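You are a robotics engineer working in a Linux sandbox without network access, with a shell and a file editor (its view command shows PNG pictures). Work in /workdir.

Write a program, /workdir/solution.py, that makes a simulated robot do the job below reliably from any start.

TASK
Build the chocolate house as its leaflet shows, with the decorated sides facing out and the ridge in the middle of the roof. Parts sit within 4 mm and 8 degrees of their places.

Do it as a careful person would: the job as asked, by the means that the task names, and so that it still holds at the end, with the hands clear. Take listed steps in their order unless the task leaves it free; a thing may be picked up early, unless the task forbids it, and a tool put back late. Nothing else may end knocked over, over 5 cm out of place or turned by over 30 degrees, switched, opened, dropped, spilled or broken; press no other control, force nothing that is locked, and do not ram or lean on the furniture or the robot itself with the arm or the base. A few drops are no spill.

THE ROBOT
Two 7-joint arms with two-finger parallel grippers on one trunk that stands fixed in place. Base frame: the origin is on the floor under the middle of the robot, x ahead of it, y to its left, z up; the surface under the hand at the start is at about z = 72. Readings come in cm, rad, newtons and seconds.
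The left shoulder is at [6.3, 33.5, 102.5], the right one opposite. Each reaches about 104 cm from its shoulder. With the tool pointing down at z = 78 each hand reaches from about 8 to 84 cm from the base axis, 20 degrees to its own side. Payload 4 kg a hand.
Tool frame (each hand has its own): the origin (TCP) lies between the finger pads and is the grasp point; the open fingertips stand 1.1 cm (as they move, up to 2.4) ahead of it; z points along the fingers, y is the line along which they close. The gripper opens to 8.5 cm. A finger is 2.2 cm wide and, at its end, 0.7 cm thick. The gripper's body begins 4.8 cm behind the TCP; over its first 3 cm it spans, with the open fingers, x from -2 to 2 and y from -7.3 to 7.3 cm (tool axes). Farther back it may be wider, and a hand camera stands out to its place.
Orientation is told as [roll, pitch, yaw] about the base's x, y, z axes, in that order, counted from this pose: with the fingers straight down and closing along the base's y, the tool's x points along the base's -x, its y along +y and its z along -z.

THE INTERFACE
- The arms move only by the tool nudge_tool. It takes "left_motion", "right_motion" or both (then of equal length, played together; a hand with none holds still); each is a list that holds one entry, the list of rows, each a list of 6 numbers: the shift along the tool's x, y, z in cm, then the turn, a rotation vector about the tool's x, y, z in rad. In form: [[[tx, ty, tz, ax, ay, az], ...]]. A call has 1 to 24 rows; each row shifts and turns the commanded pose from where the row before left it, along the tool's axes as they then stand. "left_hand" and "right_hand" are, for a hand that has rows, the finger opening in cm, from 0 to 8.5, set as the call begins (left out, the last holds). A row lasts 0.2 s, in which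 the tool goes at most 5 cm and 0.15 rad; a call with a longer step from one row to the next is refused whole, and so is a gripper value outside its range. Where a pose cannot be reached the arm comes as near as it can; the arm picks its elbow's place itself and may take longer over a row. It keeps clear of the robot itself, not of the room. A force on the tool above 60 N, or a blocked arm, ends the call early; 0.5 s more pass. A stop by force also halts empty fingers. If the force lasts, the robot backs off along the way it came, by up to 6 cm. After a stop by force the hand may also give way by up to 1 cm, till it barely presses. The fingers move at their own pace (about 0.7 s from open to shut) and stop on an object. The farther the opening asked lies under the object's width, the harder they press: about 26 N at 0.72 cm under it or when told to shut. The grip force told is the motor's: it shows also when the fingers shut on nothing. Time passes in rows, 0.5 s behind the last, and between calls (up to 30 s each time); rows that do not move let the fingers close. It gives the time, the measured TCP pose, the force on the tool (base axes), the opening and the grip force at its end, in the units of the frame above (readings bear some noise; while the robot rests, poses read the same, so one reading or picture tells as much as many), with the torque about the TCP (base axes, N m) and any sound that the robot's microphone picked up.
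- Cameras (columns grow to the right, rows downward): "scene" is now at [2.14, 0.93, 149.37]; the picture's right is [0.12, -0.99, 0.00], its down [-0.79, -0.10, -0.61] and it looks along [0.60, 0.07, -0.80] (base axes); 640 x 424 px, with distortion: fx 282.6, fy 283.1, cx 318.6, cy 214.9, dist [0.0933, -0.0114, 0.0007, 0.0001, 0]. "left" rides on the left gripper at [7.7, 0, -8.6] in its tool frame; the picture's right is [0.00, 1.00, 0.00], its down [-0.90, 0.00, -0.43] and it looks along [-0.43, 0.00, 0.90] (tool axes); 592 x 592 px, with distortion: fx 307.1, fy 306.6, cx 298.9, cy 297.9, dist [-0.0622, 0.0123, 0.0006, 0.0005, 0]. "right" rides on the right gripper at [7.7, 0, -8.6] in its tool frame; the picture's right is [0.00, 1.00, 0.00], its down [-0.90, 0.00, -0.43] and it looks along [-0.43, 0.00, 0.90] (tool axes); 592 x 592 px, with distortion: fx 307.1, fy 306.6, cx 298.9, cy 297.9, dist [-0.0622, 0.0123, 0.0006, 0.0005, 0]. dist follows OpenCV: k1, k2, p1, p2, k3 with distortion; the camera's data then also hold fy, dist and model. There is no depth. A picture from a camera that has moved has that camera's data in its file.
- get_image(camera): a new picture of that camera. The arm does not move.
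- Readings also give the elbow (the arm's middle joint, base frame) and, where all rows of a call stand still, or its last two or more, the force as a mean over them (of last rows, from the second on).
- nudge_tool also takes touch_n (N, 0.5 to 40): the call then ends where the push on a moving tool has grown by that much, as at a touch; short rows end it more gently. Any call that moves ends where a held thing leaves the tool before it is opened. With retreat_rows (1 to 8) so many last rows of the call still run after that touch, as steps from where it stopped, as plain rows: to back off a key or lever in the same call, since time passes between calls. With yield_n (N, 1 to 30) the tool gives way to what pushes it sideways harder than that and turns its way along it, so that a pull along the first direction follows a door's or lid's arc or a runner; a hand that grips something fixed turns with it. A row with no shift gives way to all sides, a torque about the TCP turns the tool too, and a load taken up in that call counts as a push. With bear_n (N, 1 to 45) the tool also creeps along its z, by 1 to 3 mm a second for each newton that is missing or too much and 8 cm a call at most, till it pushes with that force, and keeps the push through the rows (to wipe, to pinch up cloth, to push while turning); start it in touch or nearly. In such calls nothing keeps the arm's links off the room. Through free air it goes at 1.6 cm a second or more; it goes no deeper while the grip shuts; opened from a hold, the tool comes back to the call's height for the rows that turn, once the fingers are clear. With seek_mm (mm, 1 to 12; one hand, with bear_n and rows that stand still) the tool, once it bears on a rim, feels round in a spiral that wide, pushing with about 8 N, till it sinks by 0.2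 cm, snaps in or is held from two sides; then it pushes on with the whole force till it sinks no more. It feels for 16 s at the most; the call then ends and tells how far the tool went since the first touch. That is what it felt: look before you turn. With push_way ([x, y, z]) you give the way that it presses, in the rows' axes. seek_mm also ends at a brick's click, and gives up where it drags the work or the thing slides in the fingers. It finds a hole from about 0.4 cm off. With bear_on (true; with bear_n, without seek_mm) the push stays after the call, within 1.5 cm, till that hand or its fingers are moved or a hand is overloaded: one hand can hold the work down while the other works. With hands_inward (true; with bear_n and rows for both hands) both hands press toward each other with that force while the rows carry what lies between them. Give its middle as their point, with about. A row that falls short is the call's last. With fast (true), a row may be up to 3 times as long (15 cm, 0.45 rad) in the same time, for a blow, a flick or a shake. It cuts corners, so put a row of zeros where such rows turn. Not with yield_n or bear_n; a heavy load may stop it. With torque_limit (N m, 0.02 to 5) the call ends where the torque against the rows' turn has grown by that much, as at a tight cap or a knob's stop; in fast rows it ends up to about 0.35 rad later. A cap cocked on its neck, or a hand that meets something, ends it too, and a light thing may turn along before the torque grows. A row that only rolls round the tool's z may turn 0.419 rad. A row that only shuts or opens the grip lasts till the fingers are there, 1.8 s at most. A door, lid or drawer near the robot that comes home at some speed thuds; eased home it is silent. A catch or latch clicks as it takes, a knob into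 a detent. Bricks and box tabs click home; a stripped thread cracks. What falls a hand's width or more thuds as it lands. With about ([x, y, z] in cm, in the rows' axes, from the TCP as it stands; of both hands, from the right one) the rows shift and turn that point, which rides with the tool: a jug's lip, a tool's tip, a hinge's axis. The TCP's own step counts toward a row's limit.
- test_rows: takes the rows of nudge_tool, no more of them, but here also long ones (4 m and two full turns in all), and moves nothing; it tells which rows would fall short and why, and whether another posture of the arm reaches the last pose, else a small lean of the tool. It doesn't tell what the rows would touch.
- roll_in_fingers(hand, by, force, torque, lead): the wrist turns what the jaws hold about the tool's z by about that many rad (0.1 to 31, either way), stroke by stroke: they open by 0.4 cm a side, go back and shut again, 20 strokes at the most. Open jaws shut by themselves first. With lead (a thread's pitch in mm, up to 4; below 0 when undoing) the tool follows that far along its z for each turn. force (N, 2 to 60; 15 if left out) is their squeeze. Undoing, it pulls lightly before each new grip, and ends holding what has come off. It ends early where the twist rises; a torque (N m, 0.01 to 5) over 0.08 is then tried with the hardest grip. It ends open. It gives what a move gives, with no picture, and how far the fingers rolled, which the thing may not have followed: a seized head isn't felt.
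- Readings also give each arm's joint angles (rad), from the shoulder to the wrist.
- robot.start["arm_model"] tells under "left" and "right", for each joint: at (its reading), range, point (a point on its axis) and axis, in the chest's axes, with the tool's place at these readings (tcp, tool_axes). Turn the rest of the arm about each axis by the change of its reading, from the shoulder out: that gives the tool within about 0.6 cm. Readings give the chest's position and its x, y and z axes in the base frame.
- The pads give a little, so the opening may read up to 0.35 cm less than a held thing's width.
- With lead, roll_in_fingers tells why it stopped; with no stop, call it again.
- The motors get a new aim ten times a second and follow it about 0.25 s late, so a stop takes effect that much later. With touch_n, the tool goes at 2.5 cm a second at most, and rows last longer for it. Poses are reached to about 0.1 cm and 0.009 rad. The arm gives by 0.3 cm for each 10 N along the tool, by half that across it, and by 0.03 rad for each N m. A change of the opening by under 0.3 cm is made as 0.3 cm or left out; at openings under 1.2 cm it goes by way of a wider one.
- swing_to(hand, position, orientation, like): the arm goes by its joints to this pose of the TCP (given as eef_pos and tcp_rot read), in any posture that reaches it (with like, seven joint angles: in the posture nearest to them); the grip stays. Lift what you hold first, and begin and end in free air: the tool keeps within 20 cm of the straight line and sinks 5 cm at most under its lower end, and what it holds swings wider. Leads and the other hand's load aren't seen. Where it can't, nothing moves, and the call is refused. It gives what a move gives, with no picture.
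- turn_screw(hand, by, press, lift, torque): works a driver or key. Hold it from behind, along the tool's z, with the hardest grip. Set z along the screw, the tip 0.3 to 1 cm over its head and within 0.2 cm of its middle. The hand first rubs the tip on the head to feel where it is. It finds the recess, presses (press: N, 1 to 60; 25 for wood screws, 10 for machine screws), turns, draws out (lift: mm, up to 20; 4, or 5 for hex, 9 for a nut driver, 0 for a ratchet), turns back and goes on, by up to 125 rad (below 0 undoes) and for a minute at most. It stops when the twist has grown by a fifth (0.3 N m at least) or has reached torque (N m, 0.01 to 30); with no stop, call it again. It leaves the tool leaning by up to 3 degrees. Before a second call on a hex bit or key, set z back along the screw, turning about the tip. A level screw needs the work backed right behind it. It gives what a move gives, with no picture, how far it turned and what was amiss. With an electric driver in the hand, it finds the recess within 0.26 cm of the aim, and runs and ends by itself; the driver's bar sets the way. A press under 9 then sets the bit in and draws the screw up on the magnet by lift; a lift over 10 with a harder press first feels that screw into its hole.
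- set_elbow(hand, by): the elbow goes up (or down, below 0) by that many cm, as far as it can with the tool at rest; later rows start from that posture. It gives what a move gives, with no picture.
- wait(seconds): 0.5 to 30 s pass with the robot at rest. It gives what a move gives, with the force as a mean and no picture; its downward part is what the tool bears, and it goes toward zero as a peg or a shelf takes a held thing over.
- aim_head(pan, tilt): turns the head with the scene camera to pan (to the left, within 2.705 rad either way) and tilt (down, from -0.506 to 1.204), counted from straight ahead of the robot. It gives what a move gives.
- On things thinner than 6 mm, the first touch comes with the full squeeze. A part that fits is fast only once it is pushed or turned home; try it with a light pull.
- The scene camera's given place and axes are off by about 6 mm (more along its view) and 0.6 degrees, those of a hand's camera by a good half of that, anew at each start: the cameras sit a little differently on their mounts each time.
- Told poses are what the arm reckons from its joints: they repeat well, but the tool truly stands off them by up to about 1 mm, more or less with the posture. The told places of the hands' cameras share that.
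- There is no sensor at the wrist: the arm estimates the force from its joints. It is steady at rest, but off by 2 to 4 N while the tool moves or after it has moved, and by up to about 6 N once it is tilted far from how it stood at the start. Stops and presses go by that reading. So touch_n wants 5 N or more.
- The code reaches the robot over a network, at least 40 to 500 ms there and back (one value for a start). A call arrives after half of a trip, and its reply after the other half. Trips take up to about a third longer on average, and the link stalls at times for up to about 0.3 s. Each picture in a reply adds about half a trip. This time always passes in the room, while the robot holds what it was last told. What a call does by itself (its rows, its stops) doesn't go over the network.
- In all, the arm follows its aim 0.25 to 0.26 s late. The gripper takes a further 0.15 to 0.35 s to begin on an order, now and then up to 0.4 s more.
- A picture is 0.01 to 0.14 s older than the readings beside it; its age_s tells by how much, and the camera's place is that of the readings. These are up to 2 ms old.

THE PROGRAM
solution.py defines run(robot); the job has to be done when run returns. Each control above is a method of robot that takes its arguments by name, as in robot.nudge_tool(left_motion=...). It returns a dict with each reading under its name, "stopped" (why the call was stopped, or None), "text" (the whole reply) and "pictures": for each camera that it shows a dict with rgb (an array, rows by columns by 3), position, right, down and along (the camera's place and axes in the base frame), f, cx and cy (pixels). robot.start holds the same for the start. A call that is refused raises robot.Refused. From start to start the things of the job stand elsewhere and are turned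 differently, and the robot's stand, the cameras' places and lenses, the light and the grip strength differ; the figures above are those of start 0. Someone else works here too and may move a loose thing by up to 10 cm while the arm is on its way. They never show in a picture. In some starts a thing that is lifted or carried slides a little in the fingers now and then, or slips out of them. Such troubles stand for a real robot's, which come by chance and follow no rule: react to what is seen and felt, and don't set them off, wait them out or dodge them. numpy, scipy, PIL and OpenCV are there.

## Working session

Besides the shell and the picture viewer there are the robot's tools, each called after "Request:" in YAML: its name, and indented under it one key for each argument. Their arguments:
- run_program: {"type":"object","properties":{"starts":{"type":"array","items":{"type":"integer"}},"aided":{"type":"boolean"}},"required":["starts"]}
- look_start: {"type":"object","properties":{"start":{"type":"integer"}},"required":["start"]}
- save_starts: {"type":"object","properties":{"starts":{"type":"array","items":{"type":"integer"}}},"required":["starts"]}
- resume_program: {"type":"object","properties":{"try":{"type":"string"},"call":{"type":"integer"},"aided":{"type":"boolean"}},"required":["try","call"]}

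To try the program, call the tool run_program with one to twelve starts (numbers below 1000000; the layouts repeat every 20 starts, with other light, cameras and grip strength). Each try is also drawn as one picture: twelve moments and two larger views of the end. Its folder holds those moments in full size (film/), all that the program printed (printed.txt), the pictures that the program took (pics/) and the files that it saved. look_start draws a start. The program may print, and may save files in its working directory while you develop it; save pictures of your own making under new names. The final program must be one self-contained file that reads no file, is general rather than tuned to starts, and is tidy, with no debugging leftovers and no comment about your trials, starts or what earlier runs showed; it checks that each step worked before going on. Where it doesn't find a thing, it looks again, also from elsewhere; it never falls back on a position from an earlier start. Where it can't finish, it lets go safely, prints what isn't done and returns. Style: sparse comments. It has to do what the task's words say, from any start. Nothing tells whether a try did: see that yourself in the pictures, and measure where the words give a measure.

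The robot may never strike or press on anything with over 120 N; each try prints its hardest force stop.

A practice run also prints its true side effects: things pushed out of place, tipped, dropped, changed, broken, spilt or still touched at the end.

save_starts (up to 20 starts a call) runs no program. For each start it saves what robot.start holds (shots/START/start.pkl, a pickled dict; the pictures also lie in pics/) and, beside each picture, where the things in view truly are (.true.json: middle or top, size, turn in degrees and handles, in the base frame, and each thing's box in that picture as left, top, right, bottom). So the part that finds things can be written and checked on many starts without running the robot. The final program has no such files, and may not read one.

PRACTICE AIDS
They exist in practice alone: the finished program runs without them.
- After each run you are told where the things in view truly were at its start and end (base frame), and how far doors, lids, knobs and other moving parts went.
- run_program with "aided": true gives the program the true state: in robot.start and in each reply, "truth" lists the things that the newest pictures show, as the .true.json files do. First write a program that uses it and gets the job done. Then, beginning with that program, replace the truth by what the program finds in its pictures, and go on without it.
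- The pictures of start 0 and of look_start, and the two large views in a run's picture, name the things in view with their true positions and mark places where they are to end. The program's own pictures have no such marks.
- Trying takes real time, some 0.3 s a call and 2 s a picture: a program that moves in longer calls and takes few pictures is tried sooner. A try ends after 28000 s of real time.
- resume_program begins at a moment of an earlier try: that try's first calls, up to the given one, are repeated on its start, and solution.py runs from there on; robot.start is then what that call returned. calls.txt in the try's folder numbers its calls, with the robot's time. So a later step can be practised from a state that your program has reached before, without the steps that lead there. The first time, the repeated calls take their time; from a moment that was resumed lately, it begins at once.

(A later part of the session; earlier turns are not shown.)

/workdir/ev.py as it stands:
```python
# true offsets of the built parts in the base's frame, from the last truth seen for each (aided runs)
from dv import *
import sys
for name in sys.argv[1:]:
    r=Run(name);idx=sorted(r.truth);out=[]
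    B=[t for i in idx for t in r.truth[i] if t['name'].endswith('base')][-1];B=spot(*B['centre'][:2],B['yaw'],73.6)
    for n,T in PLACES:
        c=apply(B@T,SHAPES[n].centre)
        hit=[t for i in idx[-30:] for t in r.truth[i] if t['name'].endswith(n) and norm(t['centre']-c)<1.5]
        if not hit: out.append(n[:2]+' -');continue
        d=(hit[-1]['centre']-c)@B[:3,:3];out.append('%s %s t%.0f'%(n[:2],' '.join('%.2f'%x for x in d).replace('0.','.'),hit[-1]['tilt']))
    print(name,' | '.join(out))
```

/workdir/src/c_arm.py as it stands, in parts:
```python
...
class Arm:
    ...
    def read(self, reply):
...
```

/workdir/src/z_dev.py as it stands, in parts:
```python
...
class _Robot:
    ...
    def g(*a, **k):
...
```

```bash
cd /workdir && python3 ev.py 009_start{12,13,14,15,17,18,19} | cut -c1-330; cat > lg.sh <<'E'
#!/bin/bash
# lg.sh RUN from to : log lines between two call numbers, without fits and joint angles
awk -v a=$2 -v b=$3 '{n=substr($1,2)+0} n>=a&&n<=b' runs/$1/log.txt | grep -v -E " fit#|REFIT.*[^d] \[" | sed -E 's/ q \[[^]]*\]//; s/ +/ /g' | cut -c1-${4:-170}
E
chmod +x lg.sh; ./lg.sh 009_start14 140 262
```

```text
009_start12 wa -.06 -.01 -.05 t0 | wa -.04 -.01 -.05 t0 | ga -.02 .05 .00 t0 | ga .00 .05 .00 t0 | do .05 .08 -.02 t0 | ro .04 .14 -.02 t45 | ro -.09 .06 -.02 t45 | ri -.06 .04 .05 t0 | tr -.02 .07 -.05 t0 | tr -.02 -.02 -.05 t0 | fe -.04 .09 .00 t0 | fe .01 .06 .00 t0
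009_start13 wa -.08 -.07 -.05 t0 | wa -.05 -.03 -.05 t0 | ga -.08 -.01 .00 t0 | ga -.05 .02 .00 t0 | do -.07 .07 -.02 t0 | ro -.01 .06 -.02 t45 | ro -.12 -.05 -.02 t45 | ri -.06 .10 .05 t0 | tr -.04 -.04 -.05 t0 | tr -.05 .04 -.05 t0 | fe -.12 -.09 .00 t0 | fe -.02 -.01 .00 t0
009_start14 wa -.07 .04 -.05 t0 | wa -.04 -.01 -.05 t0 | ga -.09 -.05 .00 t0 | ga -.06 -.02 .00 t0 | do -.03 .02 -.02 t0 | ro -.05 .04 -.02 t45 | ro -.10 -.10 -.02 t45 | ri -.10 -.08 .05 t0 | tr -.03 .00 -.05 t0 | tr -.00 -.08 -.05 t0 | fe .05 -.07 .00 t0 | fe .07 -.09 .00 t0
009_start15 wa .07 -.07 -.05 t0 | wa .08 .07 -.05 t0 | ga .08 -.10 .00 t0 | ga -.04 .01 .00 t0 | do -.04 -.05 -.02 t0 | ro .04 -.02 -.02 t45 | ro .01 .03 -.02 t45 | ri -.02 .01 .05 t0 | tr -.01 -.12 -.05 t0 | tr -.06 .01 -.05 t0 | fe -.09 -.07 .00 t0 | fe -.02 .03 .00 t0
009_start17 wa .03 -.01 -.05 t0 | wa .06 -.03 -.05 t0 | ga .05 -.02 .00 t0 | ga .03 -.01 .00 t0 | do .00 .02 -.02 t0 | ro .07 .03 -.02 t45 | ro -.00 .03 -.02 t45 | ri -.02 .02 .05 t0 | tr .02 -.05 -.05 t0 | tr -.01 .09 -.05 t0 | fe -.04 -.08 .00 t0 | fe -.00 .10 .00 t0
009_start18 wa -.05 .02 -.05 t0 | wa -.04 .01 -.05 t0 | ga -.07 .08 .00 t0 | ga -.00 .05 .00 t0 | do -.05 .08 -.02 t0 | ro -.01 .08 -.02 t45 | ro -.04 .14 -.02 t45 | ri -.04 .06 .05 t0 | tr .02 -.02 -.05 t0 | tr .02 .07 -.05 t0 | fe -.01 .06 .00 t0 | fe .04 .09 .00 t0
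009_start19 wa -.07 -.03 -.05 t0 | wa -.04 -.04 -.05 t0 | ga -.04 -.04 .00 t0 | ga .03 -.01 .00 t0 | do .00 .02 -.02 t0 | ro .07 .03 -.02 t45 | ro -.09 -.09 -.02 t45 | ri -.00 -.08 .05 t0 | tr .02 -.05 -.05 t0 | tr .02 -.11 -.05 t0 | fe .05 -.06 .00 t0 | fe .01 .00 .00 t0
[140 272s] nudge l 24 [57.5 13.93 85.53] d [-5.26 2.41 -3.55] err [ 0.11 0.05 -0.02] 0.3 w 4.21 F [0.7, 0.3, 1.7] 
[141 277s] nudge l 24 [54.88 19.09 86.67] d [-2.54 5.2 1.24] err [-0.08 -0.04 -0.1 ] 0.1 w 4.21 F [0.8, -0.2, 0.3] 
[142 280s] nudge l 13 [54.14 21.86 88.94] d [-0.82 2.74 2.23] err [0.08 0.03 0.04] 0.3 w 4.21 F [0.1, -0.9, 0.7] 
[143 284s] swing l [54.03 21.79 89.06] w 4.21 F [0.3, 0.5, 0.9] 
[144 288s] nudge l 16 [55.48 14.03 88.99] d [ 1.53 -7.83 -0.03] err [-0.08 0.07 -0.04] 0.3 w 4.21 F [2.0, 0.8, 0.9] 
[144 288s] travel#219 right [ 66.86 -23.69 89.57]
[145 290s] nudge r 2 [60.86 -4.73 89.25] d [0. 0. 2.5] err [-0.05 0.01 -0.05] 0.1 w 2.0 F [-0.9, -1.6, -0.5] 
[146 294s] nudge r 17 [ 66.88 -23.63 89.58] d [ 6. -18.96 0.32] err [0.02 0.06 0.01] 0.0 w 8.53 F [-1.3, -3.3, 0.6] 
[146 294s] watch 5.6s True [ 75.7 -28.05 95.64]
[146 294s] POSTED True
[148 296s] nudge l 3 [56.07 14.2 84.97] d [ 0.52 0.11 -4.04] err [ 0.07 0.06 -0.02] 0.3 w 4.21 F [1.4, -0.7, 1.6] 
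[149 300s] nudge l 17 [56.52 14.21 77.46] d [ 0.45 0.03 -7.52] err [-0. -0.02 0.01] 0.3 w 4.21 F [1.7, 0.2, 1.9] 
[151 302s] nudge l 4 [56.59 14.22 77.51] d [0. 0. 0.] err [0.07 0.01 0.05] 0.4 w 2.75 F [2.4, 0.4, 3.2] 
[152 304s] nudge l 3 [56.58 14.2 78.95] d [0. 0.01 1.5 ] err [-0.01 -0.03 -0.06] 0.1 w 2.75 F [2.1, 0.6, 1.0] 
[152 304s] PUT#224 door base [ 0. -3.85 0. ] FACE 0.80
[152 304s] travel#225 left [66.23 -1.75 81.51]
[153 305s] nudge l 2 [56.57 14.17 81.47] d [0. 0. 2.5] err [-0.01 -0.03 0.02] 0.1 w 2.75 F [0.9, 0.9, 0.2] 
[154 311s] nudge l 24 [66.58 3.64 81.27] d [ 10.08 -10.55 -0.19] err [-0.07 0.02 -0.01] 0.3 w 2.75 F [-0.9, -0.4, 1.1] 
[155 313s] nudge l 9 [66.17 -1.75 81.56] d [-0.46 -5.37 0.23] err [ 0.05 -0.02 0.06] 0.4 w 2.75 F [1.2, -0.5, 0.6] 
[157 313s] HOLD#229 [ 0.02 0.01 -0.02] [0.2 0.2 0. ] TRUE off [-0.01 -0.05 -0.02] yaw 116.0/116 tilt 0/0
[158 318s] nudge l 11 [62.63 -3.81 78.84] d [-3.51 -2.11 -2.71] err [-0.03 0.05 -0.01] 0.2 w 2.75 F [0.7, 0.0, 1.3] 
[160 318s] HOLD#234 [ 0.03 -0.01 0.01] [-0. -0.2 -0. ] TRUE off [-0.02 0.03 -0.05] yaw 115.0/115 tilt 0/0
[161 320s] nudge l 1 [62.68 -3.87 78.82] d [-0.03 -0.07 -0.02] err [0.08 0.01 0. ] 0.5 w 2.75 F [-0.2, -0.1, 1.7] 
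[162 322s] nudge l 7 [62.6 -3.82 77.53] d [-0.08 -0.01 -1.25] err [ 0. 0.06 -0.04] 0.3 w 2.75 F [1.0, 0.3, 1.7] 
[164 322s] HOLD#239 SLID [ 0.06 0.03 -0.04] [ 0.1 -3.4 0.1] TRUE off [0.07 0. 0.01] yaw 115.0/115 tilt 0/3
[164 322s] TROUBLE in put the door has slid in the fingers
[164 322s] CHOOSE#243 6.7s
[164 322s] PUT#244 door roof holder [ 4.8 -1.4 0. ] FACE 0.86
[164 322s] travel#245 left [56.78 14.27 81.53]
[165 331s] nudge l 3 [65.46 -1.93 80.04] d [2.97 1.86 2.5 ] err [-0.11 0.03 0.01] 0.1 w 2.75 F [0.8, -0.4, -0.4] 
[166 336s] nudge l 24 [60.11 11. 80.77] d [-5.38 12.98 0.69] err [ 0.03 -0.05 0.04] 0.3 w 2.75 F [0.9, -1.3, 1.9] 
[167 340s] nudge l 14 [53.98 12.15 81.53] d [-6.11 1.14 0.78] err [-0.02 0.01 -0.02] 0.5 w 2.75 F [1.1, 0.5, 1.6] 
[168 342s] nudge l 8 [56.84 14.19 81.47] d [2.8 2.12 0. ] err [ 0.06 -0.08 -0.06] 0.1 w 2.75 F [-0.6, -1.0, 0.7] 
[168 342s] watch 1.5s True [ 75.7 -28.07 95.67]
[168 342s] POSTED True
[170 342s] HOLD#249 [-0.06 -0.02 -0.03] [ 0. -0.3 0. ] TRUE off [ 0. -0.06 -0.05] yaw -86.0/-87 tilt 2/1
[171 346s] nudge l 7 [56.73 14.29 78.76] d [-0.12 0.08 -2.82] err [0.01 0.02 0.11] 0.5 w 2.75 F [-0.1, 0.3, 1.7] 
[173 346s] HOLD#254 [0.05 0.03 0.14] [-0.1 1.7 -0. ] TRUE off [-0.06 -0.03 -0.03] yaw -86.0/-87 tilt 2/1
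[174 348s] nudge l 1 [56.64 14.21 78.79] d [-0.06 -0.03 0.05] err [-0.03 -0.05 -0.02] 0.5 w 2.75 F [0.3, -0.3, 1.3] 
[175 351s] nudge l 7 [56.69 14.34 77.55] d [ 0.03 0.05 -1.23] err [ 0.02 0.08 -0.01] 0.2 w 2.75 F [0.0, -0.5, 1.6] 
[177 351s] HOLD#261 [-0.05 -0.03 0.01] [-0. -0.5 -0. ] TRUE off [ 0.01 -0.01 -0.12] yaw -86.0/-86 tilt 0/0
[178 354s] nudge l 4 [56.7 14.31 77.58] d [0. 0. 0.] err [ 0.01 -0.03 0.03] 0.5 w 4.24 F [1.1, -0.3, 1.2] 
[179 356s] nudge l 6 [56.82 14.29 81.13] d [0.12 0.01 3.5 ] err [ 0. -0.03 0.05] 0.1 w 4.24 F [0.4, 0.5, 2.2] 
[181 356s] SEATED#272
[181 356s] DONE door TRUE off [-0.04 -0.07 -0.04] yaw -86.0/-86 tilt 0/0
[181 356s] REVIEW
[182 358s] nudge l 2 [56.8 14.29 83.59] d [-0. 0. 2.5] err [-0.02 0. -0.04] 0.1 w 4.24 F [1.0, -0.8, 1.0] 
[183 364s] nudge l 24 [49.76 38.7 97.01] d [-7.1 24.42 13.38] err [ 0.06 -0.01 0.04] 0.3 w 4.24 F [1.0, -0.3, 1.8] 
[184 368s] nudge l 18 [ 37.13 47.96 104.73] d [-12.61 9.17 7.79] err [-0.02 0.09 -0.07] 0.5 w 4.24 F [0.4, -0.9, 1.3] 
[185 369s] nudge r 1 [ 66.88 -23.65 89.62] d [-0. -0. -0.] err [0. 0.01 0.01] 0.0 w 8.53 F [-1.7, -3.2, 1.2] 
[186 373s] nudge r 17 [ 37.05 -47.87 104.64] d [-29.77 -24.19 15.12] err [-0.06 -0.03 -0.1 ] 0.3 w 8.53 F [0.8, 0.2, 0.4] 
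[188 374s] CHOOSE#280 2.3s
[188 374s] TAKE#281 door left cost 2.4 lean 0 at [57.34 14.31 73.54] grip [ 0. -0.96 3.93] [ 0. 0.14 -0.99] [-1. -0. -0.] -> [ 0.52 1.23 -0.03 0.63 -0.09 1.35 -0.95]
[188 374s] travel#282 left [56.37 14.27 88.96]
[189 382s] nudge l 24 [52.23 33.52 96.65] d [ 15. -14.51 -8.04] err [ 0.05 0.08 -0.08] 0.3 w 4.24 F [-0.1, -0.2, 1.3] 
[190 386s] nudge l 18 [56.42 14.38 88.82] d [ 4.18 -19.13 -7.86] err [ 0.01 -0.01 0.03] 0.3 w 4.24 F [1.6, 0.5, 2.3] 
[190 386s] travel#283 right [ 67.38 -23.3 89.65]
[191 392s] nudge r 17 [ 67.43 -23.23 89.88] d [ 30.26 24.54 -14.99] err [0.05 0.07 0.23] 0.5 w 8.53 F [-1.7, -2.9, 2.5] 
[191 392s] watch 6.1s True [ 76.22 -27.6 96.03]
[191 392s] POSTED True
[193 393s] nudge l 2 [56.5 14.36 84.87] d [ 0.04 -0.05 -3.95] err [ 0.01 0.04 -0.04] 0.3 w 4.24 F [0.2, -0.8, 0.6] 
[194 397s] nudge l 16 [56.44 14.27 77.49] d [ 0.02 -0.1 -7.41] err [-0.08 0.01 0.03] 0.1 w 4.24 F [0.2, 0.4, 2.1] 
[196 400s] nudge l 4 [56.49 14.21 77.58] d [0. 0. 0.] err [ 0.05 -0.06 0.09] 0.4 w 2.75 F [1.0, -0.7, 1.6] 
[197 401s] nudge l 3 [56.46 14.25 79.02] d [0. 0.01 1.5 ] err [-0.03 0.03 -0.06] 0.0 w 2.75 F [0.7, -0.7, 1.5] 
[197 401s] PUT#288 door base [ 0. -3.85 0. ] FACE 0.79
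[197 401s] travel#289 left [66.77 -1.32 81.66]
[198 402s] nudge l 2 [56.49 14.27 81.53] d [-0. 0. 2.5] err [0.03 0.02 0.01] 0.0 w 2.75 F [2.4, 0.0, 1.1] 
[199 408s] nudge l 24 [67.05 4.62 81.41] d [10.61 -9.58 -0.14] err [-0.05 -0.07 0.02] 0.3 w 2.75 F [0.3, 0.3, 1.1] 
[200 411s] nudge l 10 [66.75 -1.35 81.76] d [-0.33 -6.01 0.3 ] err [0.03 0.04 0.05] 0.4 w 2.75 F [-0.5, -0.6, 1.1] 
[202 411s] HOLD#293 [-0.08 -0.03 0.1 ] [0.6 2.3 0.1] TRUE off [ 0.03 0.05 -0.02] yaw 115.0/115 tilt 0/2
[203 415s] nudge l 11 [63.44 -3.46 78.91] d [-3.3 -2.06 -2.8 ] err [-0.01 -0.05 -0.05] 0.4 w 2.75 F [-0.4, -1.4, 1.1] 
[205 415s] HOLD#300 SLID [ 0.18 0.05 -0.15] [ 0.2 -3.5 0.1] TRUE off [0.1 0.01 0.04] yaw 116.0/115 tilt 2/3
[205 415s] TROUBLE in put the door has slid in the fingers
[205 415s] CHOOSE#304 7.8s
[205 415s] PUT#305 door roof holder [ 4.8 -1.4 0. ] FACE 0.85
[205 415s] travel#306 left [56.62 14.24 81.58]
[206 424s] nudge l 3 [63.4 0.16 81.39] d [0. 3.5 2.5] err [-0.04 0.12 -0.02] 0.1 w 2.75 F [-0.2, -0.7, 1.0] 
[207 429s] nudge l 24 [60.5 9.87 80.93] d [-2.95 9.78 -0.51] err [ 0.05 -0.07 0.05] 0.1 w 2.75 F [0.6, 0.4, -0.1] 
[208 433s] nudge l 15 [56.86 10.67 81.6 ] d [-3.6 0.82 0.7 ] err [-0.04 -0.02 -0.03] 0.1 w 2.75 F [1.0, -1.9, 0.7] 
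[209 435s] nudge l 8 [56.67 14.28 81.48] d [-0.24 3.57 -0.02] err [ 0.05 0.04 -0.1 ] 0.1 w 2.75 F [0.3, -0.4, 1.2] 
[209 435s] watch 0.6s True [ 76.16 -27.7 95.99]
[209 435s] POSTED True
[211 435s] HOLD#310 [-0.06 -0.03 -0. ] [ 0. -0.3 -0. ] TRUE off [-0.04 -0.07 -0.02] yaw -86.0/-86 tilt 1/0
[212 439s] nudge l 6 [56.63 14.22 78.74] d [-0.07 -0.02 -2.76] err [ 0.03 -0.04 0.02] 0.3 w 2.75 F [1.5, -1.0, 0.9] 
[214 439s] HOLD#315 [ 0.01 0.04 -0. ] [-0. 0.4 -0.1] TRUE off [-0.1 0.02 0.03] yaw -86.0/-86 tilt 1/0
[215 441s] nudge l 1 [56.51 14.25 78.73] d [-0.07 0.03 0.02] err [-0.05 -0. -0.03] 0.1 w 2.75 F [2.2, -1.0, 0.4] 
[216 443s] nudge l 7 [56.55 14.25 77.63] d [ 0.05 0. -1.22] err [-0.01 -0. 0.12] 0.4 w 2.75 F [1.2, -0.5, 1.4] 
[218 443s] HOLD#320 [-0.01 -0.01 0.01] [-0. -0.2 0. ] TRUE off [-0.06 -0.04 0.01] yaw -86.0/-86 tilt 2/0
[219 446s] nudge l 4 [56.55 14.25 77.65] d [0. 0. 0.] err [0. 0. 0.02] 0.0 w 4.24 F [1.2, -0.4, 1.5] 
[220 448s] nudge l 6 [56.67 14.29 81.12] d [ 0.07 -0.05 3.5 ] err [ 0.05 0.09 -0.03] 0.0 w 4.24 F [0.8, 0.8, 1.7] 
[222 448s] SEATED#325
[222 448s] DONE door TRUE off [-0.02 -0.06 -0.14] yaw -86.0/-86 tilt 0/0
[222 448s] CHOOSE#327 2.6s
[222 448s] TAKE#328 door left cost 2.4 lean 0 at [57.49 14.34 73.53] grip [ 0. -0.96 3.93] [ 0. 0.14 -0.99] [-1. -0. -0.] -> [ 0.52 1.23 -0.03 0.64 -0.09 1.35 -0.95]
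[222 448s] travel#329 left [56.53 14.31 88.96]
[223 452s] nudge l 2 [56.64 14.23 83.64] d [-0. 0. 2.5] err [-0.03 -0.06 0.02] 0.1 w 4.24 F [-0.2, -0.8, 1.9] 
[224 453s] nudge l 2 [56.56 14.37 88.94] d [-0.11 0.08 5.32] err [ 0.03 0.06 -0.02] 0.3 w 4.24 F [-0.4, -1.2, 2.3] 
[224 453s] watch 0.9s True [ 76.16 -27.69 95.99]
[224 453s] POSTED True
[226 456s] nudge l 3 [56.47 14.24 84.86] d [-0.03 -0.05 -4.01] err [-0.06 -0.08 -0.07] 0.2 w 4.24 F [0.8, -0.5, 2.3] 
[227 459s] nudge l 16 [56.54 14.37 77.49] d [ 0.03 0.01 -7.43] err [0.04 0.12 0.06] 0.3 w 4.24 F [1.9, -0.8, 1.8] 
[229 462s] nudge l 4 [56.56 14.37 77.53] d [0. 0. 0.] err [0.02 0. 0.04] 0.0 w 2.75 F [1.8, -0.7, 2.0] 
[230 463s] nudge l 3 [56.57 14.33 78.95] d [0. 0.01 1.5 ] err [ 0.01 -0.05 -0.08] 0.0 w 2.75 F [0.6, 0.1, 0.4] 
[230 463s] PUT#334 door base [ 0. -3.85 0. ] FACE 0.79
[230 463s] travel#335 left [66.7 -1.36 81.65]
[231 465s] nudge l 4 [53.28 15.6 84. ] d [-3.27 1.24 5. ] err [-0.02 0.03 0.05] 0.1 w 2.75 F [1.6, -1.6, 1.5] 
[232 470s] nudge l 24 [64.34 8.84 82.85] d [11.05 -6.79 -1.07] err [ 0.01 0.03 -0.08] 0.2 w 2.75 F [0.3, -0.1, 1.2] 
[233 474s] nudge l 14 [66.73 -1.31 81.54] d [ 2.35 -10.18 -1.28] err [ 0.04 0.03 -0.03] 0.2 w 2.75 F [0.2, -0.5, 0.1] 
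[235 474s] HOLD#339 [-0.03 0.07 -0.13] [ 0.7 -0.7 0.1] TRUE off [ 0.04 0.05 -0.05] yaw 116.0/115 tilt 1/1
[236 478s] nudge l 11 [63.25 -3.56 78.99] d [-3.57 -2.13 -2.74] err [ 0.09 -0.12 0.19] 0.3 w 2.75 F [1.9, -0.7, 0.3] 
[238 478s] HOLD#346 [ 0.1 -0.09 0.11] [ 0.2 -0.4 0.1] TRUE off [0.13 0.02 0.07] yaw 116.0/115 tilt 2/0
[239 480s] nudge l 1 [63.09 -3.51 78.73] d [-0.13 -0.01 -0.18] err [-0.03 0.06 -0.08] 0.4 w 2.75 F [0.0, 0.4, 3.4] 
[240 482s] nudge l 6 [63.08 -3.54 77.65] d [ 0.03 -0.06 -1.17] err [-0.04 0.03 0.09] 0.1 w 2.75 F [-0.2, 1.5, 2.0] 
[242 482s] HOLD#353 [-0. 0.01 -0. ] [ 0. -0.3 0. ] TRUE off [0.08 0.01 0.03] yaw 116.0/115 tilt 2/0
[243 485s] nudge l 4 [63.12 -3.59 77.62] d [0. 0. 0.] err [ 0.04 -0.05 -0.03] 0.3 w 4.24 F [1.4, -1.3, 0.9] 
[244 487s] nudge l 6 [62.98 -3.56 81.1 ] d [-0.11 0.04 3.5 ] err [-0.03 -0.01 -0.02] 0.0 w 4.24 F [1.0, 0.1, 1.3] 
[246 487s] SEATED#364
[246 487s] DONE door TRUE off [ 0.02 -0.04 0.09] yaw 116.0/115 tilt 0/0
[246 487s] CHOOSE#366 2.0s
[246 487s] TAKE#367 roof slab left cost 1.2 lean 0 at [69.55 19.89 73.54] grip [0. 0. 5.61] [ 0. 0. -1.] [-0. -1. -0.] -> [ 0.36 0.8 -0.25 1.63 -0.67 0.29 -0.32]
[246 487s] travel#368 left [69.56 19.94 91.15]
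[247 491s] nudge l 3 [65.86 -1.68 83.56] d [2.95 1.88 2.5 ] err [-0.07 0. -0.04] 0.1 w 4.24 F [1.0, -0.7, 0.8] 
[248 495s] nudge l 17 [69.52 19.95 91.22] d [ 3.7 21.62 7.59] err [-0.04 0.01 0.07] 0.2 w 2.05 F [0.3, -1.0, 0.6] 
[248 495s] watch 0.9s True [ 76.16 -27.69 95.99]
[248 495s] POSTED True
[250 498s] nudge l 3 [69.51 20. 87.19] d [ 0.01 -0. -4.05] err [-0.02 0.05 0.02] 0.1 w 2.05 F [1.8, -1.0, 2.6] 
[251 502s] nudge l 18 [69.57 19.93 79.06] d [ 0.04 -0.08 -8.06] err [ 0.02 0.01 -0.07] 0.2 w 2.05 F [1.2, -0.5, 1.0] 
[253 505s] nudge l 4 [69.57 19.93 79.11] d [0. 0. 0.] err [0. 0. 0.05] 0.0 w 0.59 F [1.0, -0.4, 1.5] 
[254 506s] nudge l 3 [69.62 19.97 80.68] d [-0. 0.01 1.5 ] err [0.05 0.03 0.07] 0.1 w 0.59 F [-0.6, 0.2, 0.3] 
[254 506s] PUT#373 roof slab base [-4.66 2. 5.55] FACE 0.96
[254 506s] travel#374 left [57.74 -7.75 89.95]
[255 508s] nudge l 3 [71.59 22.72 83.06] d [2.09 2.81 2.5 ] err [-0.12 -0.06 -0.12] 0.3 w 0.59 F [0.1, -1.8, -0.7] 
[256 512s] nudge l 16 [58.07 -4.18 94.97] d [-13.5 -26.98 11.89] err [-0.02 0.08 0.02] 0.4 w 0.59 F [0.6, -0.5, 1.6] 
[257 515s] nudge l 13 [57.66 -7.71 89.94] d [-0.33 -3.57 -5.02] err [-0.08 0.04 -0.01] 0.2 w 0.59 F [0.5, 0.1, 2.0] 
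[259 515s] HOLD#378 [0.07 0.08 0.04] [-0. -0.5 0.4] TRUE off [-0.06 -0.1 0.02] yaw 25.0/25 tilt 35/35
[260 519s] nudge l 12 [57.88 -7.74 84.6 ] d [ 0.1 0.02 -5.39] err [ 0.12 -0.05 0.05] 0.5 w 0.59 F [1.1, -1.1, 1.8] 
[262 519s] HOLD#383 [-0.03 -0.04 -0. ] [-0.2 0. -0.2] TRUE off [ 0.03 -0.02 -0.03] yaw 26.0/26 tilt 35/35
```

```bash
cd /workdir && ./lg.sh 009_start15 118 215 150 | grep -v -E "travel#|watch|POSTED" | sed -E 's/ err \[[^]]*\] [0-9.]+//'
```

```text
[118 234s] nudge r 3 [ 78.71 -29.13 90.51] d [-0.02 -0.09 -4.05] w 3.81 F [-0.7, 0.2, -0.2] 
[119 237s] nudge r 16 [ 79.28 -29.1 82.48] d [ 0.48 0.05 -7.96] w 3.81 F [-0.6, -1.0, 0.3] 
[121 240s] nudge r 4 [ 79.25 -29.1 82.53] d [0. 0. 0.] w 0.59 F [-1.3, -1.1, 0.5] 
[122 241s] nudge r 3 [ 79.12 -29.11 84.06] d [-0.18 -0. 1.5 ] w 0.59 F [-0.9, -0.4, -2.7] 
[122 241s] PUT#219 gable base [ 0. -2.7 0. ] FACE 0.64
[123 243s] nudge r 2 [ 79.05 -29.03 86.53] d [0. 0. 2.5] w 0.59 F [-0.9, 0.7, -2.7] 
[124 248s] nudge r 13 [ 62.49 -11.19 86.69] d [-16.6 17.91 0.17] w 0.59 F [0.1, 0.1, -2.1] 
[126 248s] HOLD#224 [0.01 0.02 0.01] [-0.2 -0.1 -0.2] TRUE off [ 0. -0.05 -0.08] yaw 4.0/5 tilt 0/0
[127 252s] nudge r 11 [62.7 -7.03 83.91] d [ 0.3 4.18 -2.75] w 0.59 F [0.6, 0.4, -1.8] 
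[129 252s] HOLD#229 SLID [ 0.07 0.01 -0.07] [ 3. -0. 1.5] TRUE off [-0.03 0.12 0.01] yaw 5.0/4 tilt 1/3
[130 255s] nudge r 2 [62.86 -6.95 83.9 ] d [ 0.06 0.05 -0.04] w 0.59 F [0.2, 0.8, -2.3] 
[132 255s] HOLD#240 SLID [-0.05 0.02 0.14] [-3.1 0.1 -1.5] TRUE off [ 0.04 -0.07 -0.14] yaw 6.0/6 tilt 3/3
[133 257s] nudge r 2 [62.8 -7.02 83.98] d [-0.06 -0.09 0.05] w 0.59 F [0.1, 0.3, -2.5] 
[135 257s] HOLD#247 SLID [ 0.03 -0.01 -0.02] [ 3.1 -0.5 1.5] TRUE off [ 0.05 0.12 -0.04] yaw 5.0/3 tilt 0/3
[136 260s] nudge r 2 [62.71 -7.03 83.89] d [-0.03 0.04 -0.04] w 0.59 F [0.5, 0.2, -2.4] 
[137 262s] nudge r 6 [62.73 -7.02 83.5 ] d [ 0.06 0.05 -1.2 ] w 0.59 F [0.4, 0.2, -0.7] stopped in row 6 (right hand): the 
[138 263s] nudge r 1 [62.71 -7.02 83.87] d [-0.02 -0.01 0.39] w 0.59 F [0.6, -0.1, -2.7] 
[140 263s] HOLD#258 SLID [-0. 0. 0.02] [-3.1 0.3 -1.5] TRUE off [ 0.06 -0.11 -0.17] yaw 6.0/6 tilt 3/3
[141 266s] nudge r 2 [62.99 -6.96 84.02] d [0.22 0.02 0.13] w 0.59 F [-0.3, 0.9, -1.7] 
[143 266s] HOLD#265 SLID [ 0.02 -0.02 -0.17] [ 3.2 -1.3 1.7] TRUE off [-0. 0.09 -0.05] yaw 5.0/3 tilt 0/3
[144 268s] nudge r 3 [62.88 -7. 83.85] d [-0.08 -0.03 -0.19] w 0.59 F [0.6, 1.1, -1.7] 
[146 268s] HOLD#276 SLID [-0.03 0.02 0.22] [-3.3 1.5 -1.8] TRUE off [ 0.09 -0.07 -0.23] yaw 6.0/7 tilt 3/3
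[147 271s] nudge r 3 [62.94 -7.02 83.92] d [ 0.07 -0.05 0.1 ] w 0.59 F [0.3, 0.8, -2.4] 
[148 273s] nudge r 7 [62.86 -7.13 82.72] d [ 0.01 -0.03 -1.22] w 0.59 F [-0.9, 1.1, -1.8] 
[150 273s] HOLD#283 [ 0.04 -0.04 -0.12] [ 1. -0.5 0.5] TRUE off [ 0.02 -0.06 -0.15] yaw 4.0/4 tilt 1/1
[151 277s] nudge r 4 [62.95 -7.08 82.76] d [0. 0. 0.] w 2.0 F [-0.8, 0.7, -1.2] 
[152 279s] nudge r 7 [62.92 -7.11 86.8 ] d [ 0.02 -0.03 4. ] w 2.0 F [-0.3, 1.3, -2.3] 
[154 279s] SEATED#294
[154 279s] DONE gable TRUE off [ 0.07 -0.08 -0.01] yaw 5.0/5 tilt 0/0
[154 279s] CHOOSE#296 1.8s
[154 279s] TAKE#297 door right cost 3.2 lean 0 at [59.86 15.02 73.6 ] grip [ 0. -0.96 3.93] [ 0. 0.14 -0.99] [-1. -0. -0.] -> [ 0.33 0.99 -0.01 1.2 -0
[155 283s] nudge l 1 [59.95 8.32 85.55] d [ 0. 0. -0.] w 8.53 F [0.4, -0.5, 3.0] 
[156 288s] nudge l 22 [ 37.14 47.89 104.74] d [-22.86 39.53 19.16] w 8.53 F [-0.8, -1.4, -0.4] 
[157 289s] nudge r 2 [62.93 -7.14 89.24] d [0. 0. 2.5] w 2.0 F [-0.1, -0.1, -2.8] 
[158 295s] nudge r 24 [62.1 4.11 88.96] d [-0.76 11.31 -0.18] w 4.21 F [-0.1, 0.0, -0.9] 
[159 300s] nudge r 22 [58.83 14.8 88.99] d [-3.3 10.66 -0.02] w 4.21 F [0.1, -0.8, -1.8] 
[161 303s] nudge r 3 [58.91 14.79 84.94] d [ 0.03 0. -4.03] w 4.21 F [0.1, 0.0, -1.2] 
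[162 307s] nudge r 17 [58.91 14.82 77.5 ] d [-0.01 0.01 -7.52] w 4.21 F [0.1, -0.5, 0.3] 
[164 310s] nudge r 4 [58.9 14.83 77.52] d [0. 0. 0.] w 2.75 F [0.2, -0.4, 0.1] 
[165 311s] nudge r 3 [58.89 14.8 78.95] d [0. 0. 1.5] w 2.75 F [-0.3, 0.4, -2.4] 
[165 311s] PUT#303 door base [ 0. -3.85 0. ] FACE 0.19
[166 314s] nudge r 4 [62.19 13.5 84.07] d [ 3.22 -1.37 5. ] w 2.75 F [-0.3, 0.2, -2.0] 
[167 320s] nudge r 24 [ 57.08 -33.53 101.07] d [ -5.01 -47.07 16.9 ] w 2.75 F [0.5, 1.8, -2.6] 
[168 326s] nudge r 24 [ 57.58 -30.52 92.88] d [ 0.44 3. -8.07] w 2.75 F [-0.3, -1.2, -1.5] 
[169 329s] nudge r 10 [ 62.33 -13.1 81.62] d [ 4.77 17.42 -11.24] w 2.75 F [0.3, -1.0, -2.4] 
[171 329s] HOLD#308 SLID [0.23 0.09 0.21] [-0.3 -2.5 -0.1] TRUE off [-0.04 -0.23 0.1 ] yaw 5.0/5 tilt 0/2
[171 329s] TROUBLE in put the door has slid in the fingers
[171 329s] CHOOSE#312 9.9s
[171 329s] PUT#313 door wall holder [ 0. -10.5 0. ] FACE 0.89
[172 341s] nudge r 12 [ 59.85 -29.45 81.89] d [ -2.46 -16.28 0.21] w 2.75 F [-0.5, 0.9, -1.9] 
[173 348s] nudge l 24 [ 51.53 -11.22 94.28] d [ 14.56 -59.01 -10.64] w 8.53 F [0.3, -1.7, 1.4] 
[174 349s] nudge l 2 [ 49.63 -12.78 90.83] d [-2. -1.57 -3.4 ] w 8.53 F [-1.2, -1.1, 1.3] 
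[176 349s] HOLD#319 [-0.07 -0.04 0.1 ] [ 0.2 0.2 -0. ] TRUE off [ 0.19 -0.09 0.01] yaw 91.0/91 tilt 2/0
[177 352s] nudge r 6 [ 60.01 -29.32 79.15] d [ 0.21 0.12 -2.76] w 2.75 F [0.8, -0.1, 0.2] 
[179 352s] HOLD#324 [-0.06 0.03 0.07] [ 0. -0.1 -0. ] TRUE off [ 0.18 -0.1 0.04] yaw 91.0/92 tilt 2/0
[180 353s] nudge r 1 [ 60.09 -29.33 79.13] d [ 0.07 -0.01 0.01] w 2.75 F [0.4, -0.3, 0.0] 
[181 356s] nudge r 7 [ 60.13 -29.33 78.05] d [-0.01 0. -1.22] w 2.75 F [0.3, -0.2, 1.1] 
[183 356s] HOLD#329 [-0.02 -0.01 0.03] [-0. -0.2 -0.1] TRUE off [ 0.15 -0.11 -0.07] yaw 91.0/91 tilt 2/0
[184 358s] nudge r 4 [ 60.07 -29.36 77.98] d [0. 0. 0.] w 4.24 F [0.3, -0.2, -1.0] 
[185 361s] nudge r 6 [ 60.01 -29.35 81.42] d [-0.12 -0.01 3.5 ] w 4.24 F [-0.2, 0.6, -2.5] 
[187 361s] SEATED#340
[187 361s] TROUBLE in check_seated the door does not sit right
[187 361s] REVIEW
[188 363s] nudge l 1 [ 49.63 -12.8 90.86] d [0. 0. 0.] w 8.53 F [-0.6, -1.4, 1.2] 
[189 368s] nudge l 24 [ 39.96 42.84 103.87] d [-9.46 55.67 12.77] w 8.53 F [2.3, -3.7, 0.7] 
[190 370s] nudge l 2 [ 36.88 47.75 105.04] d [-3.09 4.97 1.12] w 8.53 F [0.7, -2.9, -0.5] 
[191 371s] nudge r 1 [ 60.01 -29.35 81.39] d [0. 0. 0.] w 4.24 F [0.0, -0.2, -2.0] 
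[192 374s] nudge r 14 [ 37.05 -47.83 104.8 ] d [-22.91 -18.53 23.33] w 4.24 F [0.5, 0.8, -2.4] 
[196 378s] LOCATE#351 3.2s door 0.78 [ 60.55 -29.82 74.61] [0.38 0.39 0.84] TRUE off [ 0.85 -0.52 -0.69] yaw 91.0/-100 tilt 9/74
[197 384s] nudge r 12 [ 55.24 -26.67 90.59] d [ 18.2 21.05 -14.2 ] w 8.53 F [0.2, -0.3, -0.7] 
[198 384s] LOCATE#359 1.3s door 0.00 [ 60.55 -29.82 74.61] [0.38 0.39 0.84] TRUE off [ 0.85 -0.52 -0.69] yaw 91.0/-100 tilt 9/74
[199 390s] nudge r 17 [ 63.61 -36.44 90.01] d [ 8.3 -9.71 -0.57] w 8.53 F [-0.5, -1.1, -3.4] 
[200 390s] LOCATE#367 4.1s door 0.78 [ 59.68 -29.37 75.36] [-0.98 -0.03 0.17] TRUE off [-0.02 -0.07 0.06] yaw 91.0/92 tilt 9/10
[200 390s] FOUND door [ 59.68 -29.37 75.36] [-0.98 -0.03 0.17] [ 0.17 -0. 0.98] TRUE off [-0.02 -0.07 0.06] yaw 91.0/92 tilt 9/10
[200 390s] CHOOSE#370 0.8s
[200 390s] TAKE#371 door right cost 2.1 lean 0 at [ 59.37 -29.36 73.66] grip [ 0. -0.96 3.93] [ 0. 0.14 -0.99] [-1. -0. -0.] -> [ 0.33 0.99 -0.01 1.2 
[201 399s] nudge r 9 [ 61.47 -29.35 88.71] d [-2. 7.07 -1.2 ] w 4.24 F [-0.8, -0.3, -2.1] 
[202 405s] nudge l 24 [54.33 -1.06 93.13] d [ 17.45 -48.77 -11.92] w 8.53 F [0.7, -2.0, 0.3] 
[203 407s] nudge l 3 [52.79 0.17 87.93] d [-1.51 1.23 -5.18] w 8.53 F [0.3, -3.1, 0.5] 
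[205 408s] nudge r 2 [ 61.62 -29.35 84.73] d [ 0.12 0.03 -3.98] w 4.24 F [0.4, 0.9, -1.9] 
[206 411s] nudge r 8 [ 61.65 -29.31 80.7 ] d [ 0.07 0.05 -3.99] w 4.24 F [0.0, -0.1, -1.3] 
[208 414s] nudge r 9 [ 61. -29.4 77.34] d [-0.66 -0.03 -3.45] w 4.24 F [0.3, 0.5, -0.5] 
[209 416s] nudge r 4 [ 61.02 -29.4 77.39] d [0. 0. 0.] w 2.75 F [0.1, 0.8, -0.2] 
[210 417s] nudge r 3 [ 61.05 -29.3 78.92] d [ 0. -0. 1.5] w 2.75 F [-0.4, 1.3, -2.9] 
[210 417s] PUT#378 door base [ 0. -3.85 0. ] FACE 0.64
[211 419s] nudge r 2 [ 61.02 -29.29 81.3 ] d [ 0. -0. 2.5] w 2.75 F [0.2, 1.4, -2.3] 
[212 422s] nudge r 12 [ 65.57 -12.16 81.79] d [ 4.46 17.18 0.5 ] w 2.75 F [-0.2, -1.2, -1.7] 
[214 422s] HOLD#383 [ 0.06 0.08 -0.06] [ 0.4 -1.2 -0.1] TRUE off [-0.06 -0.05 -0.08] yaw 3.0/5 tilt 1/1
[215 426s] nudge r 11 [62.82 -9.03 78.91] d [-2.68 3.1 -2.9 ] w 2.75 F [0.9, 0.5, -2.5] 
```

```bash
cd /workdir && ./lg.sh 009_start17 285 420 190 | grep -v -E "travel#|watch|POSTED" | sed -E 's/ err \[[^]]*\] [0-9.]+//' | awk 'NR<32 || /TROUBLE|PUT|DONE|TAKE/ || NR%9==0' | head -60
```

```text
[286 542s] HOLD#464 [-0.02 -0.04 -0.02] [ 0. -0.3 -0. ] TRUE off [ 0.03 -0.07 -0.06] yaw 178.0/171 tilt 0/0
[287 545s] nudge l 1 [ 46.82 -10.74 78. ] d [ 0.04 0.05 -0.11] w 3.49 F [0.8, 0.4, -0.1] 
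[288 547s] nudge l 7 [ 46.77 -10.78 77.46] d [-0.06 -0.07 -1.27] w 3.49 F [1.0, -0.7, 0.9] stopped in row 6 (left hand): the force on the tool changed by as much as 
[289 548s] nudge l 2 [ 46.85 -10.74 78. ] d [0.05 0.04 0.54] w 3.49 F [0.8, 0.1, -0.9] 
[291 548s] HOLD#475 [0.01 0.02 0.03] [-0. -0.3 0. ] TRUE off [ 0.04 -0.07 0.02] yaw 178.0/171 tilt 1/0
[292 552s] nudge l 3 [ 46.73 -10.77 77.96] d [-0.05 -0.09 0. ] w 3.49 F [1.2, 0.9, -0.4] 
[293 554s] nudge l 7 [ 46.77 -10.9 77.59] d [ 0.07 -0.06 -1.21] w 3.49 F [0.8, 1.0, 1.9] stopped in row 5 (left hand): the force on the tool changed by as much as 
[294 555s] nudge l 1 [ 46.73 -10.68 77.88] d [-0.04 0.13 0.37] w 3.49 F [0.1, 0.4, 0.4] 
[296 555s] HOLD#486 [-0. 0.01 -0.04] [ 0.2 -0. -0. ] TRUE off [-0.01 -0.01 -0.06] yaw -178.0/175 tilt 1/0
[297 560s] nudge l 6 [ 46.83 -10.82 78.05] d [ 0.03 -0.12 0.08] w 3.49 F [-0.1, 0.9, 0.4] 
[299 560s] HOLD#497 [-0. 0. 0.04] [ 0. -0.1 -0. ] TRUE off [ 0.04 -0.05 -0.03] yaw 173.0/166 tilt 1/0
[300 563s] nudge l 1 [ 46.75 -10.81 78.07] d [-0.09 0. -0.04] w 3.49 F [0.8, -0.2, 0.4] 
[302 563s] HOLD#508 [-0.01 0.01 0.03] [-0.2 -0.1 0. ] TRUE off [ 0.06 -0.03 -0.04] yaw 172.0/165 tilt 1/0
[303 567s] nudge l 1 [ 46.72 -10.83 77.92] d [ 0.01 -0.03 -0.04] w 3.49 F [0.6, 0.5, 0.9] 
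[304 568s] nudge l 6 [ 46.78 -10.8 77.41] d [ 0.04 -0.01 -1.14] w 3.49 F [0.4, 4.1, 2.7] stopped in row 5 (left hand): the force on the tool changed by as much as wa
[305 570s] nudge l 2 [ 46.65 -10.91 77.92] d [-0.06 -0.03 0.51] w 3.49 F [1.1, 1.7, 0.2] 
[307 570s] HOLD#519 [ 0.02 -0.03 -0.01] [ 0.1 0.1 -0. ] TRUE off [ 0.09 -0.06 -0.08] yaw 173.0/166 tilt 1/0
[308 575s] nudge l 9 [ 46.85 -10.88 78.05] d [0.2 0.08 0.09] w 3.49 F [0.0, 2.3, -1.1] 
[310 575s] HOLD#530 [ 0.04 0.03 -0.02] [ 0.2 -0.1 -0. ] TRUE off [ 0.07 -0.05 -0.04] yaw -173.0/-180 tilt 1/0
[311 578s] nudge l 1 [ 46.84 -10.76 77.99] d [-0.01 0.1 -0.05] w 3.49 F [0.9, 2.0, -0.8] 
[313 578s] HOLD#541 [ 0.01 -0.02 -0.03] [-0.1 0.1 0. ] TRUE off [ 0.08 -0.04 -0.06] yaw -172.0/-179 tilt 1/0
[314 582s] nudge l 1 [ 46.86 -10.79 77.88] d [ 0. -0.01 -0.07] w 3.49 F [0.1, 1.4, -0.3] 
[315 584s] nudge l 7 [ 46.87 -10.78 77.52] d [-0.02 0.02 -1.21] w 3.49 F [0.4, 1.2, 1.3] stopped in row 6 (left hand): the force on the tool changed by as much as 
[316 584s] nudge l 1 [ 46.86 -10.76 77.84] d [-0.01 -0.01 0.36] w 3.49 F [0.4, 1.1, -0.4] 
[318 584s] HOLD#552 [-0. 0.03 -0.05] [ 0.2 0.1 -0. ] TRUE off [ 0.06 -0.04 -0.06] yaw -172.0/-179 tilt 1/0
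[319 590s] nudge l 12 [ 46.76 -10.78 78.06] d [-0.15 0. 0.09] w 3.49 F [1.6, 1.0, 0.0] 
[321 590s] HOLD#563 [-0.02 -0.02 0.1 ] [-0.2 -0.6 0. ] TRUE off [ 0. -0.06 -0.04] yaw 168.0/161 tilt 1/1
[322 594s] nudge l 1 [ 46.66 -10.79 77.97] d [-0.05 0.03 -0.06] w 3.49 F [1.8, 0.4, 0.2] 
[324 594s] HOLD#574 [-0.02 0.01 -0.04] [-0.1 0.1 -0. ] TRUE off [-0. -0.05 0. ] yaw 168.0/161 tilt 2/0
[325 597s] nudge l 1 [ 46.68 -10.76 77.93] d [0.05 0. 0. ] w 3.49 F [2.2, -0.4, 0.7] 
[326 599s] nudge l 7 [ 46.74 -10.75 77.43] d [ 0.03 -0.03 -1.21] w 3.49 F [0.7, 0.8, 0.0] stopped in row 7 (left hand): the force on the tool changed by as much as w
[333 610s] nudge l 1 [ 46.9 -10.88 77.94] d [-0.05 -0.04 0.02] w 3.49 F [0.7, 0.0, 0.4] 
[346 627s] HOLD#640 [-0.01 0.02 0.04] [-0.2 -0.5 0. ] TRUE off [-0.01 -0.04 -0.09] yaw 162.0/155 tilt 1/1
[357 645s] nudge l 2 [ 46.79 -10.73 77.94] d [0.01 0.09 0.51] w 3.49 F [0.5, 1.6, 0.5] 
[369 657s] HOLD#695 [-0.03 -0.03 -0.03] [ 0.1 0.1 -0. ] TRUE off [ 0.02 -0.09 -0.1 ] yaw 178.0/171 tilt 2/1
[380 673s] nudge l 1 [ 46.71 -10.78 77.94] d [-0.04 -0.24 -0.01] w 3.49 F [1.0, 0.5, -0.6] 
[392 686s] HOLD#750 [ 0.01 -0.07 -0.02] [-0. 0.1 0. ] TRUE off [-0.01 -0.11 -0.02] yaw 178.0/171 tilt 1/0
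[395 693s] TROUBLE in put the tree does not go in
[395 693s] PUT#759 tree base [ 8.2 -2.6 0. ] FACE 0.30
[398 698s] nudge l 8 [ 45.05 -14.45 80.79] d [ 2.21 -2.79 0.01] w 3.49 F [1.0, 1.2, 1.2] 
[410 714s] HOLD#781 [-0.03 -0.01 0.03] [-0.1 -0.2 0. ] TRUE off [ 0.04 -0.13 -0.07] yaw 178.0/170 tilt 1/0
```

```bash
cd /workdir && python3 - <<'E'
import glob,re
for f in sorted(glob.glob('runs/00[5-9]*/log.txt')):
    L=open(f).read().split('\n');out=[];st=0
    for l in L:
        if 'TAKE#' in l: st=1 if ' tree ' in l else 0; g=re.search(r'grip \[[^]]*\] (\[[^]]*\]) (\[[^]]*\])',l); n=0
        if st and 'nudge' in l and ' w 3.' in l: w=re.search(r' w (\S+)',l)[1]
        if st and 'stopped' in l: n+=1
        if st==1 and 'HOLD' in l and 'yaw' in l:
            a,b=map(float,re.search(r'yaw (\S+)/(\S+)',l).groups());out.append('w%s d%+.0f %s'%(w,(a-b+45)%90-45,re.sub(' +',' ',g[1]+g[2]).replace('0.','.')));st=2
        if st==2 and 'DONE' in l: out[-1]+=' n%d'%n;st=0
    print(f[5:-8],' | '.join(out))
E
```

```text
005_start0 
005_start2 
005_start3 
007_start1 w3.53 d+0 [ . -.26 -.97][1. . .] n0 | w3.53 d+0 [ . -.26 -.97][1. . .]
007_start3 w3.53 d+0 [ . -.26 -.97][1. . .] n0 | w3.53 d+1 [ . . -1.][-. -1. -.] n0
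008_start10 w3.51 d+0 [ . . -1.][-. -1. -.] n0 | w3.51 d+0 [ . . -1.][-. -1. -.] n0
008_start11 w3.53 d+0 [ . -.26 -.97][1. . .] n0 | w3.53 d+0 [ . -.26 -.97][-1. -. -.] n0
008_start4 w3.47 d+0 [ . . -1.][-. -1. -.] n0 | w3.47 d+0 [ . . -1.][. 1. .] n0
008_start5 w3.53 d+0 [ . . -1.][. 1. .] n0 | w3.53 d+0 [ . . -1.][. 1. .] n0
008_start6 w3.0 d-1 [ . -.26 -.97][1. . .] n0 | w3.48 d-2 [ . . -1.][-1. -. -.] n0
008_start7 w3.51 d+0 [ . -.26 -.97][1. . .] n0 | w3.51 d+0 [ . . -1.][-1. -. -.] n0
008_start8 w3.51 d+0 [ . . -1.][-1. -. -.] n0 | w3.51 d+1 [ . . -1.][. 1. .] n0
008_start9 w3.51 d+0 [ . -.26 -.97][1. . .] n0 | w3.51 d+0 [ . -.26 -.97][-1. -. -.] n0
009_start12 w3.51 d+0 [ . -.14 -.99][1. . .] n0 | w3.51 d+0 [-.14 . -.99][-. -1. -.] n0
009_start13 w3.53 d-1 [ . -.14 -.99][-1. -. -.] n0 | w3.53 d+0 [-.14 . -.99][-. -1. -.] n0
009_start14 w3.51 d+0 [-.14 . -.99][-. -1. -.] n0 | w3.51 d+0 [-.14 . -.99][. 1. .] n0
009_start15 w3.51 d+0 [ . -.14 -.99][1. . .] n0 | w3.51 d+0 [ . . -1.][-1. -. -.] n0
009_start16 
009_start17 w3.49 d-5 [ . -.14 -.99][1. . .] n1 | w3.49 d+7 [ . -.14 -.99][1. . .] n17
009_start18 w3.52 d+0 [ . -.26 -.97][1. . .] n0 | w3.52 d+0 [ . -.14 -.99][1. . .] n0
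009_start19 w3.52 d+0 [ . -.14 -.99][1. . .] n0 | w3.52 d+0 [-.14 . -.99][-. -1. -.] n0
```

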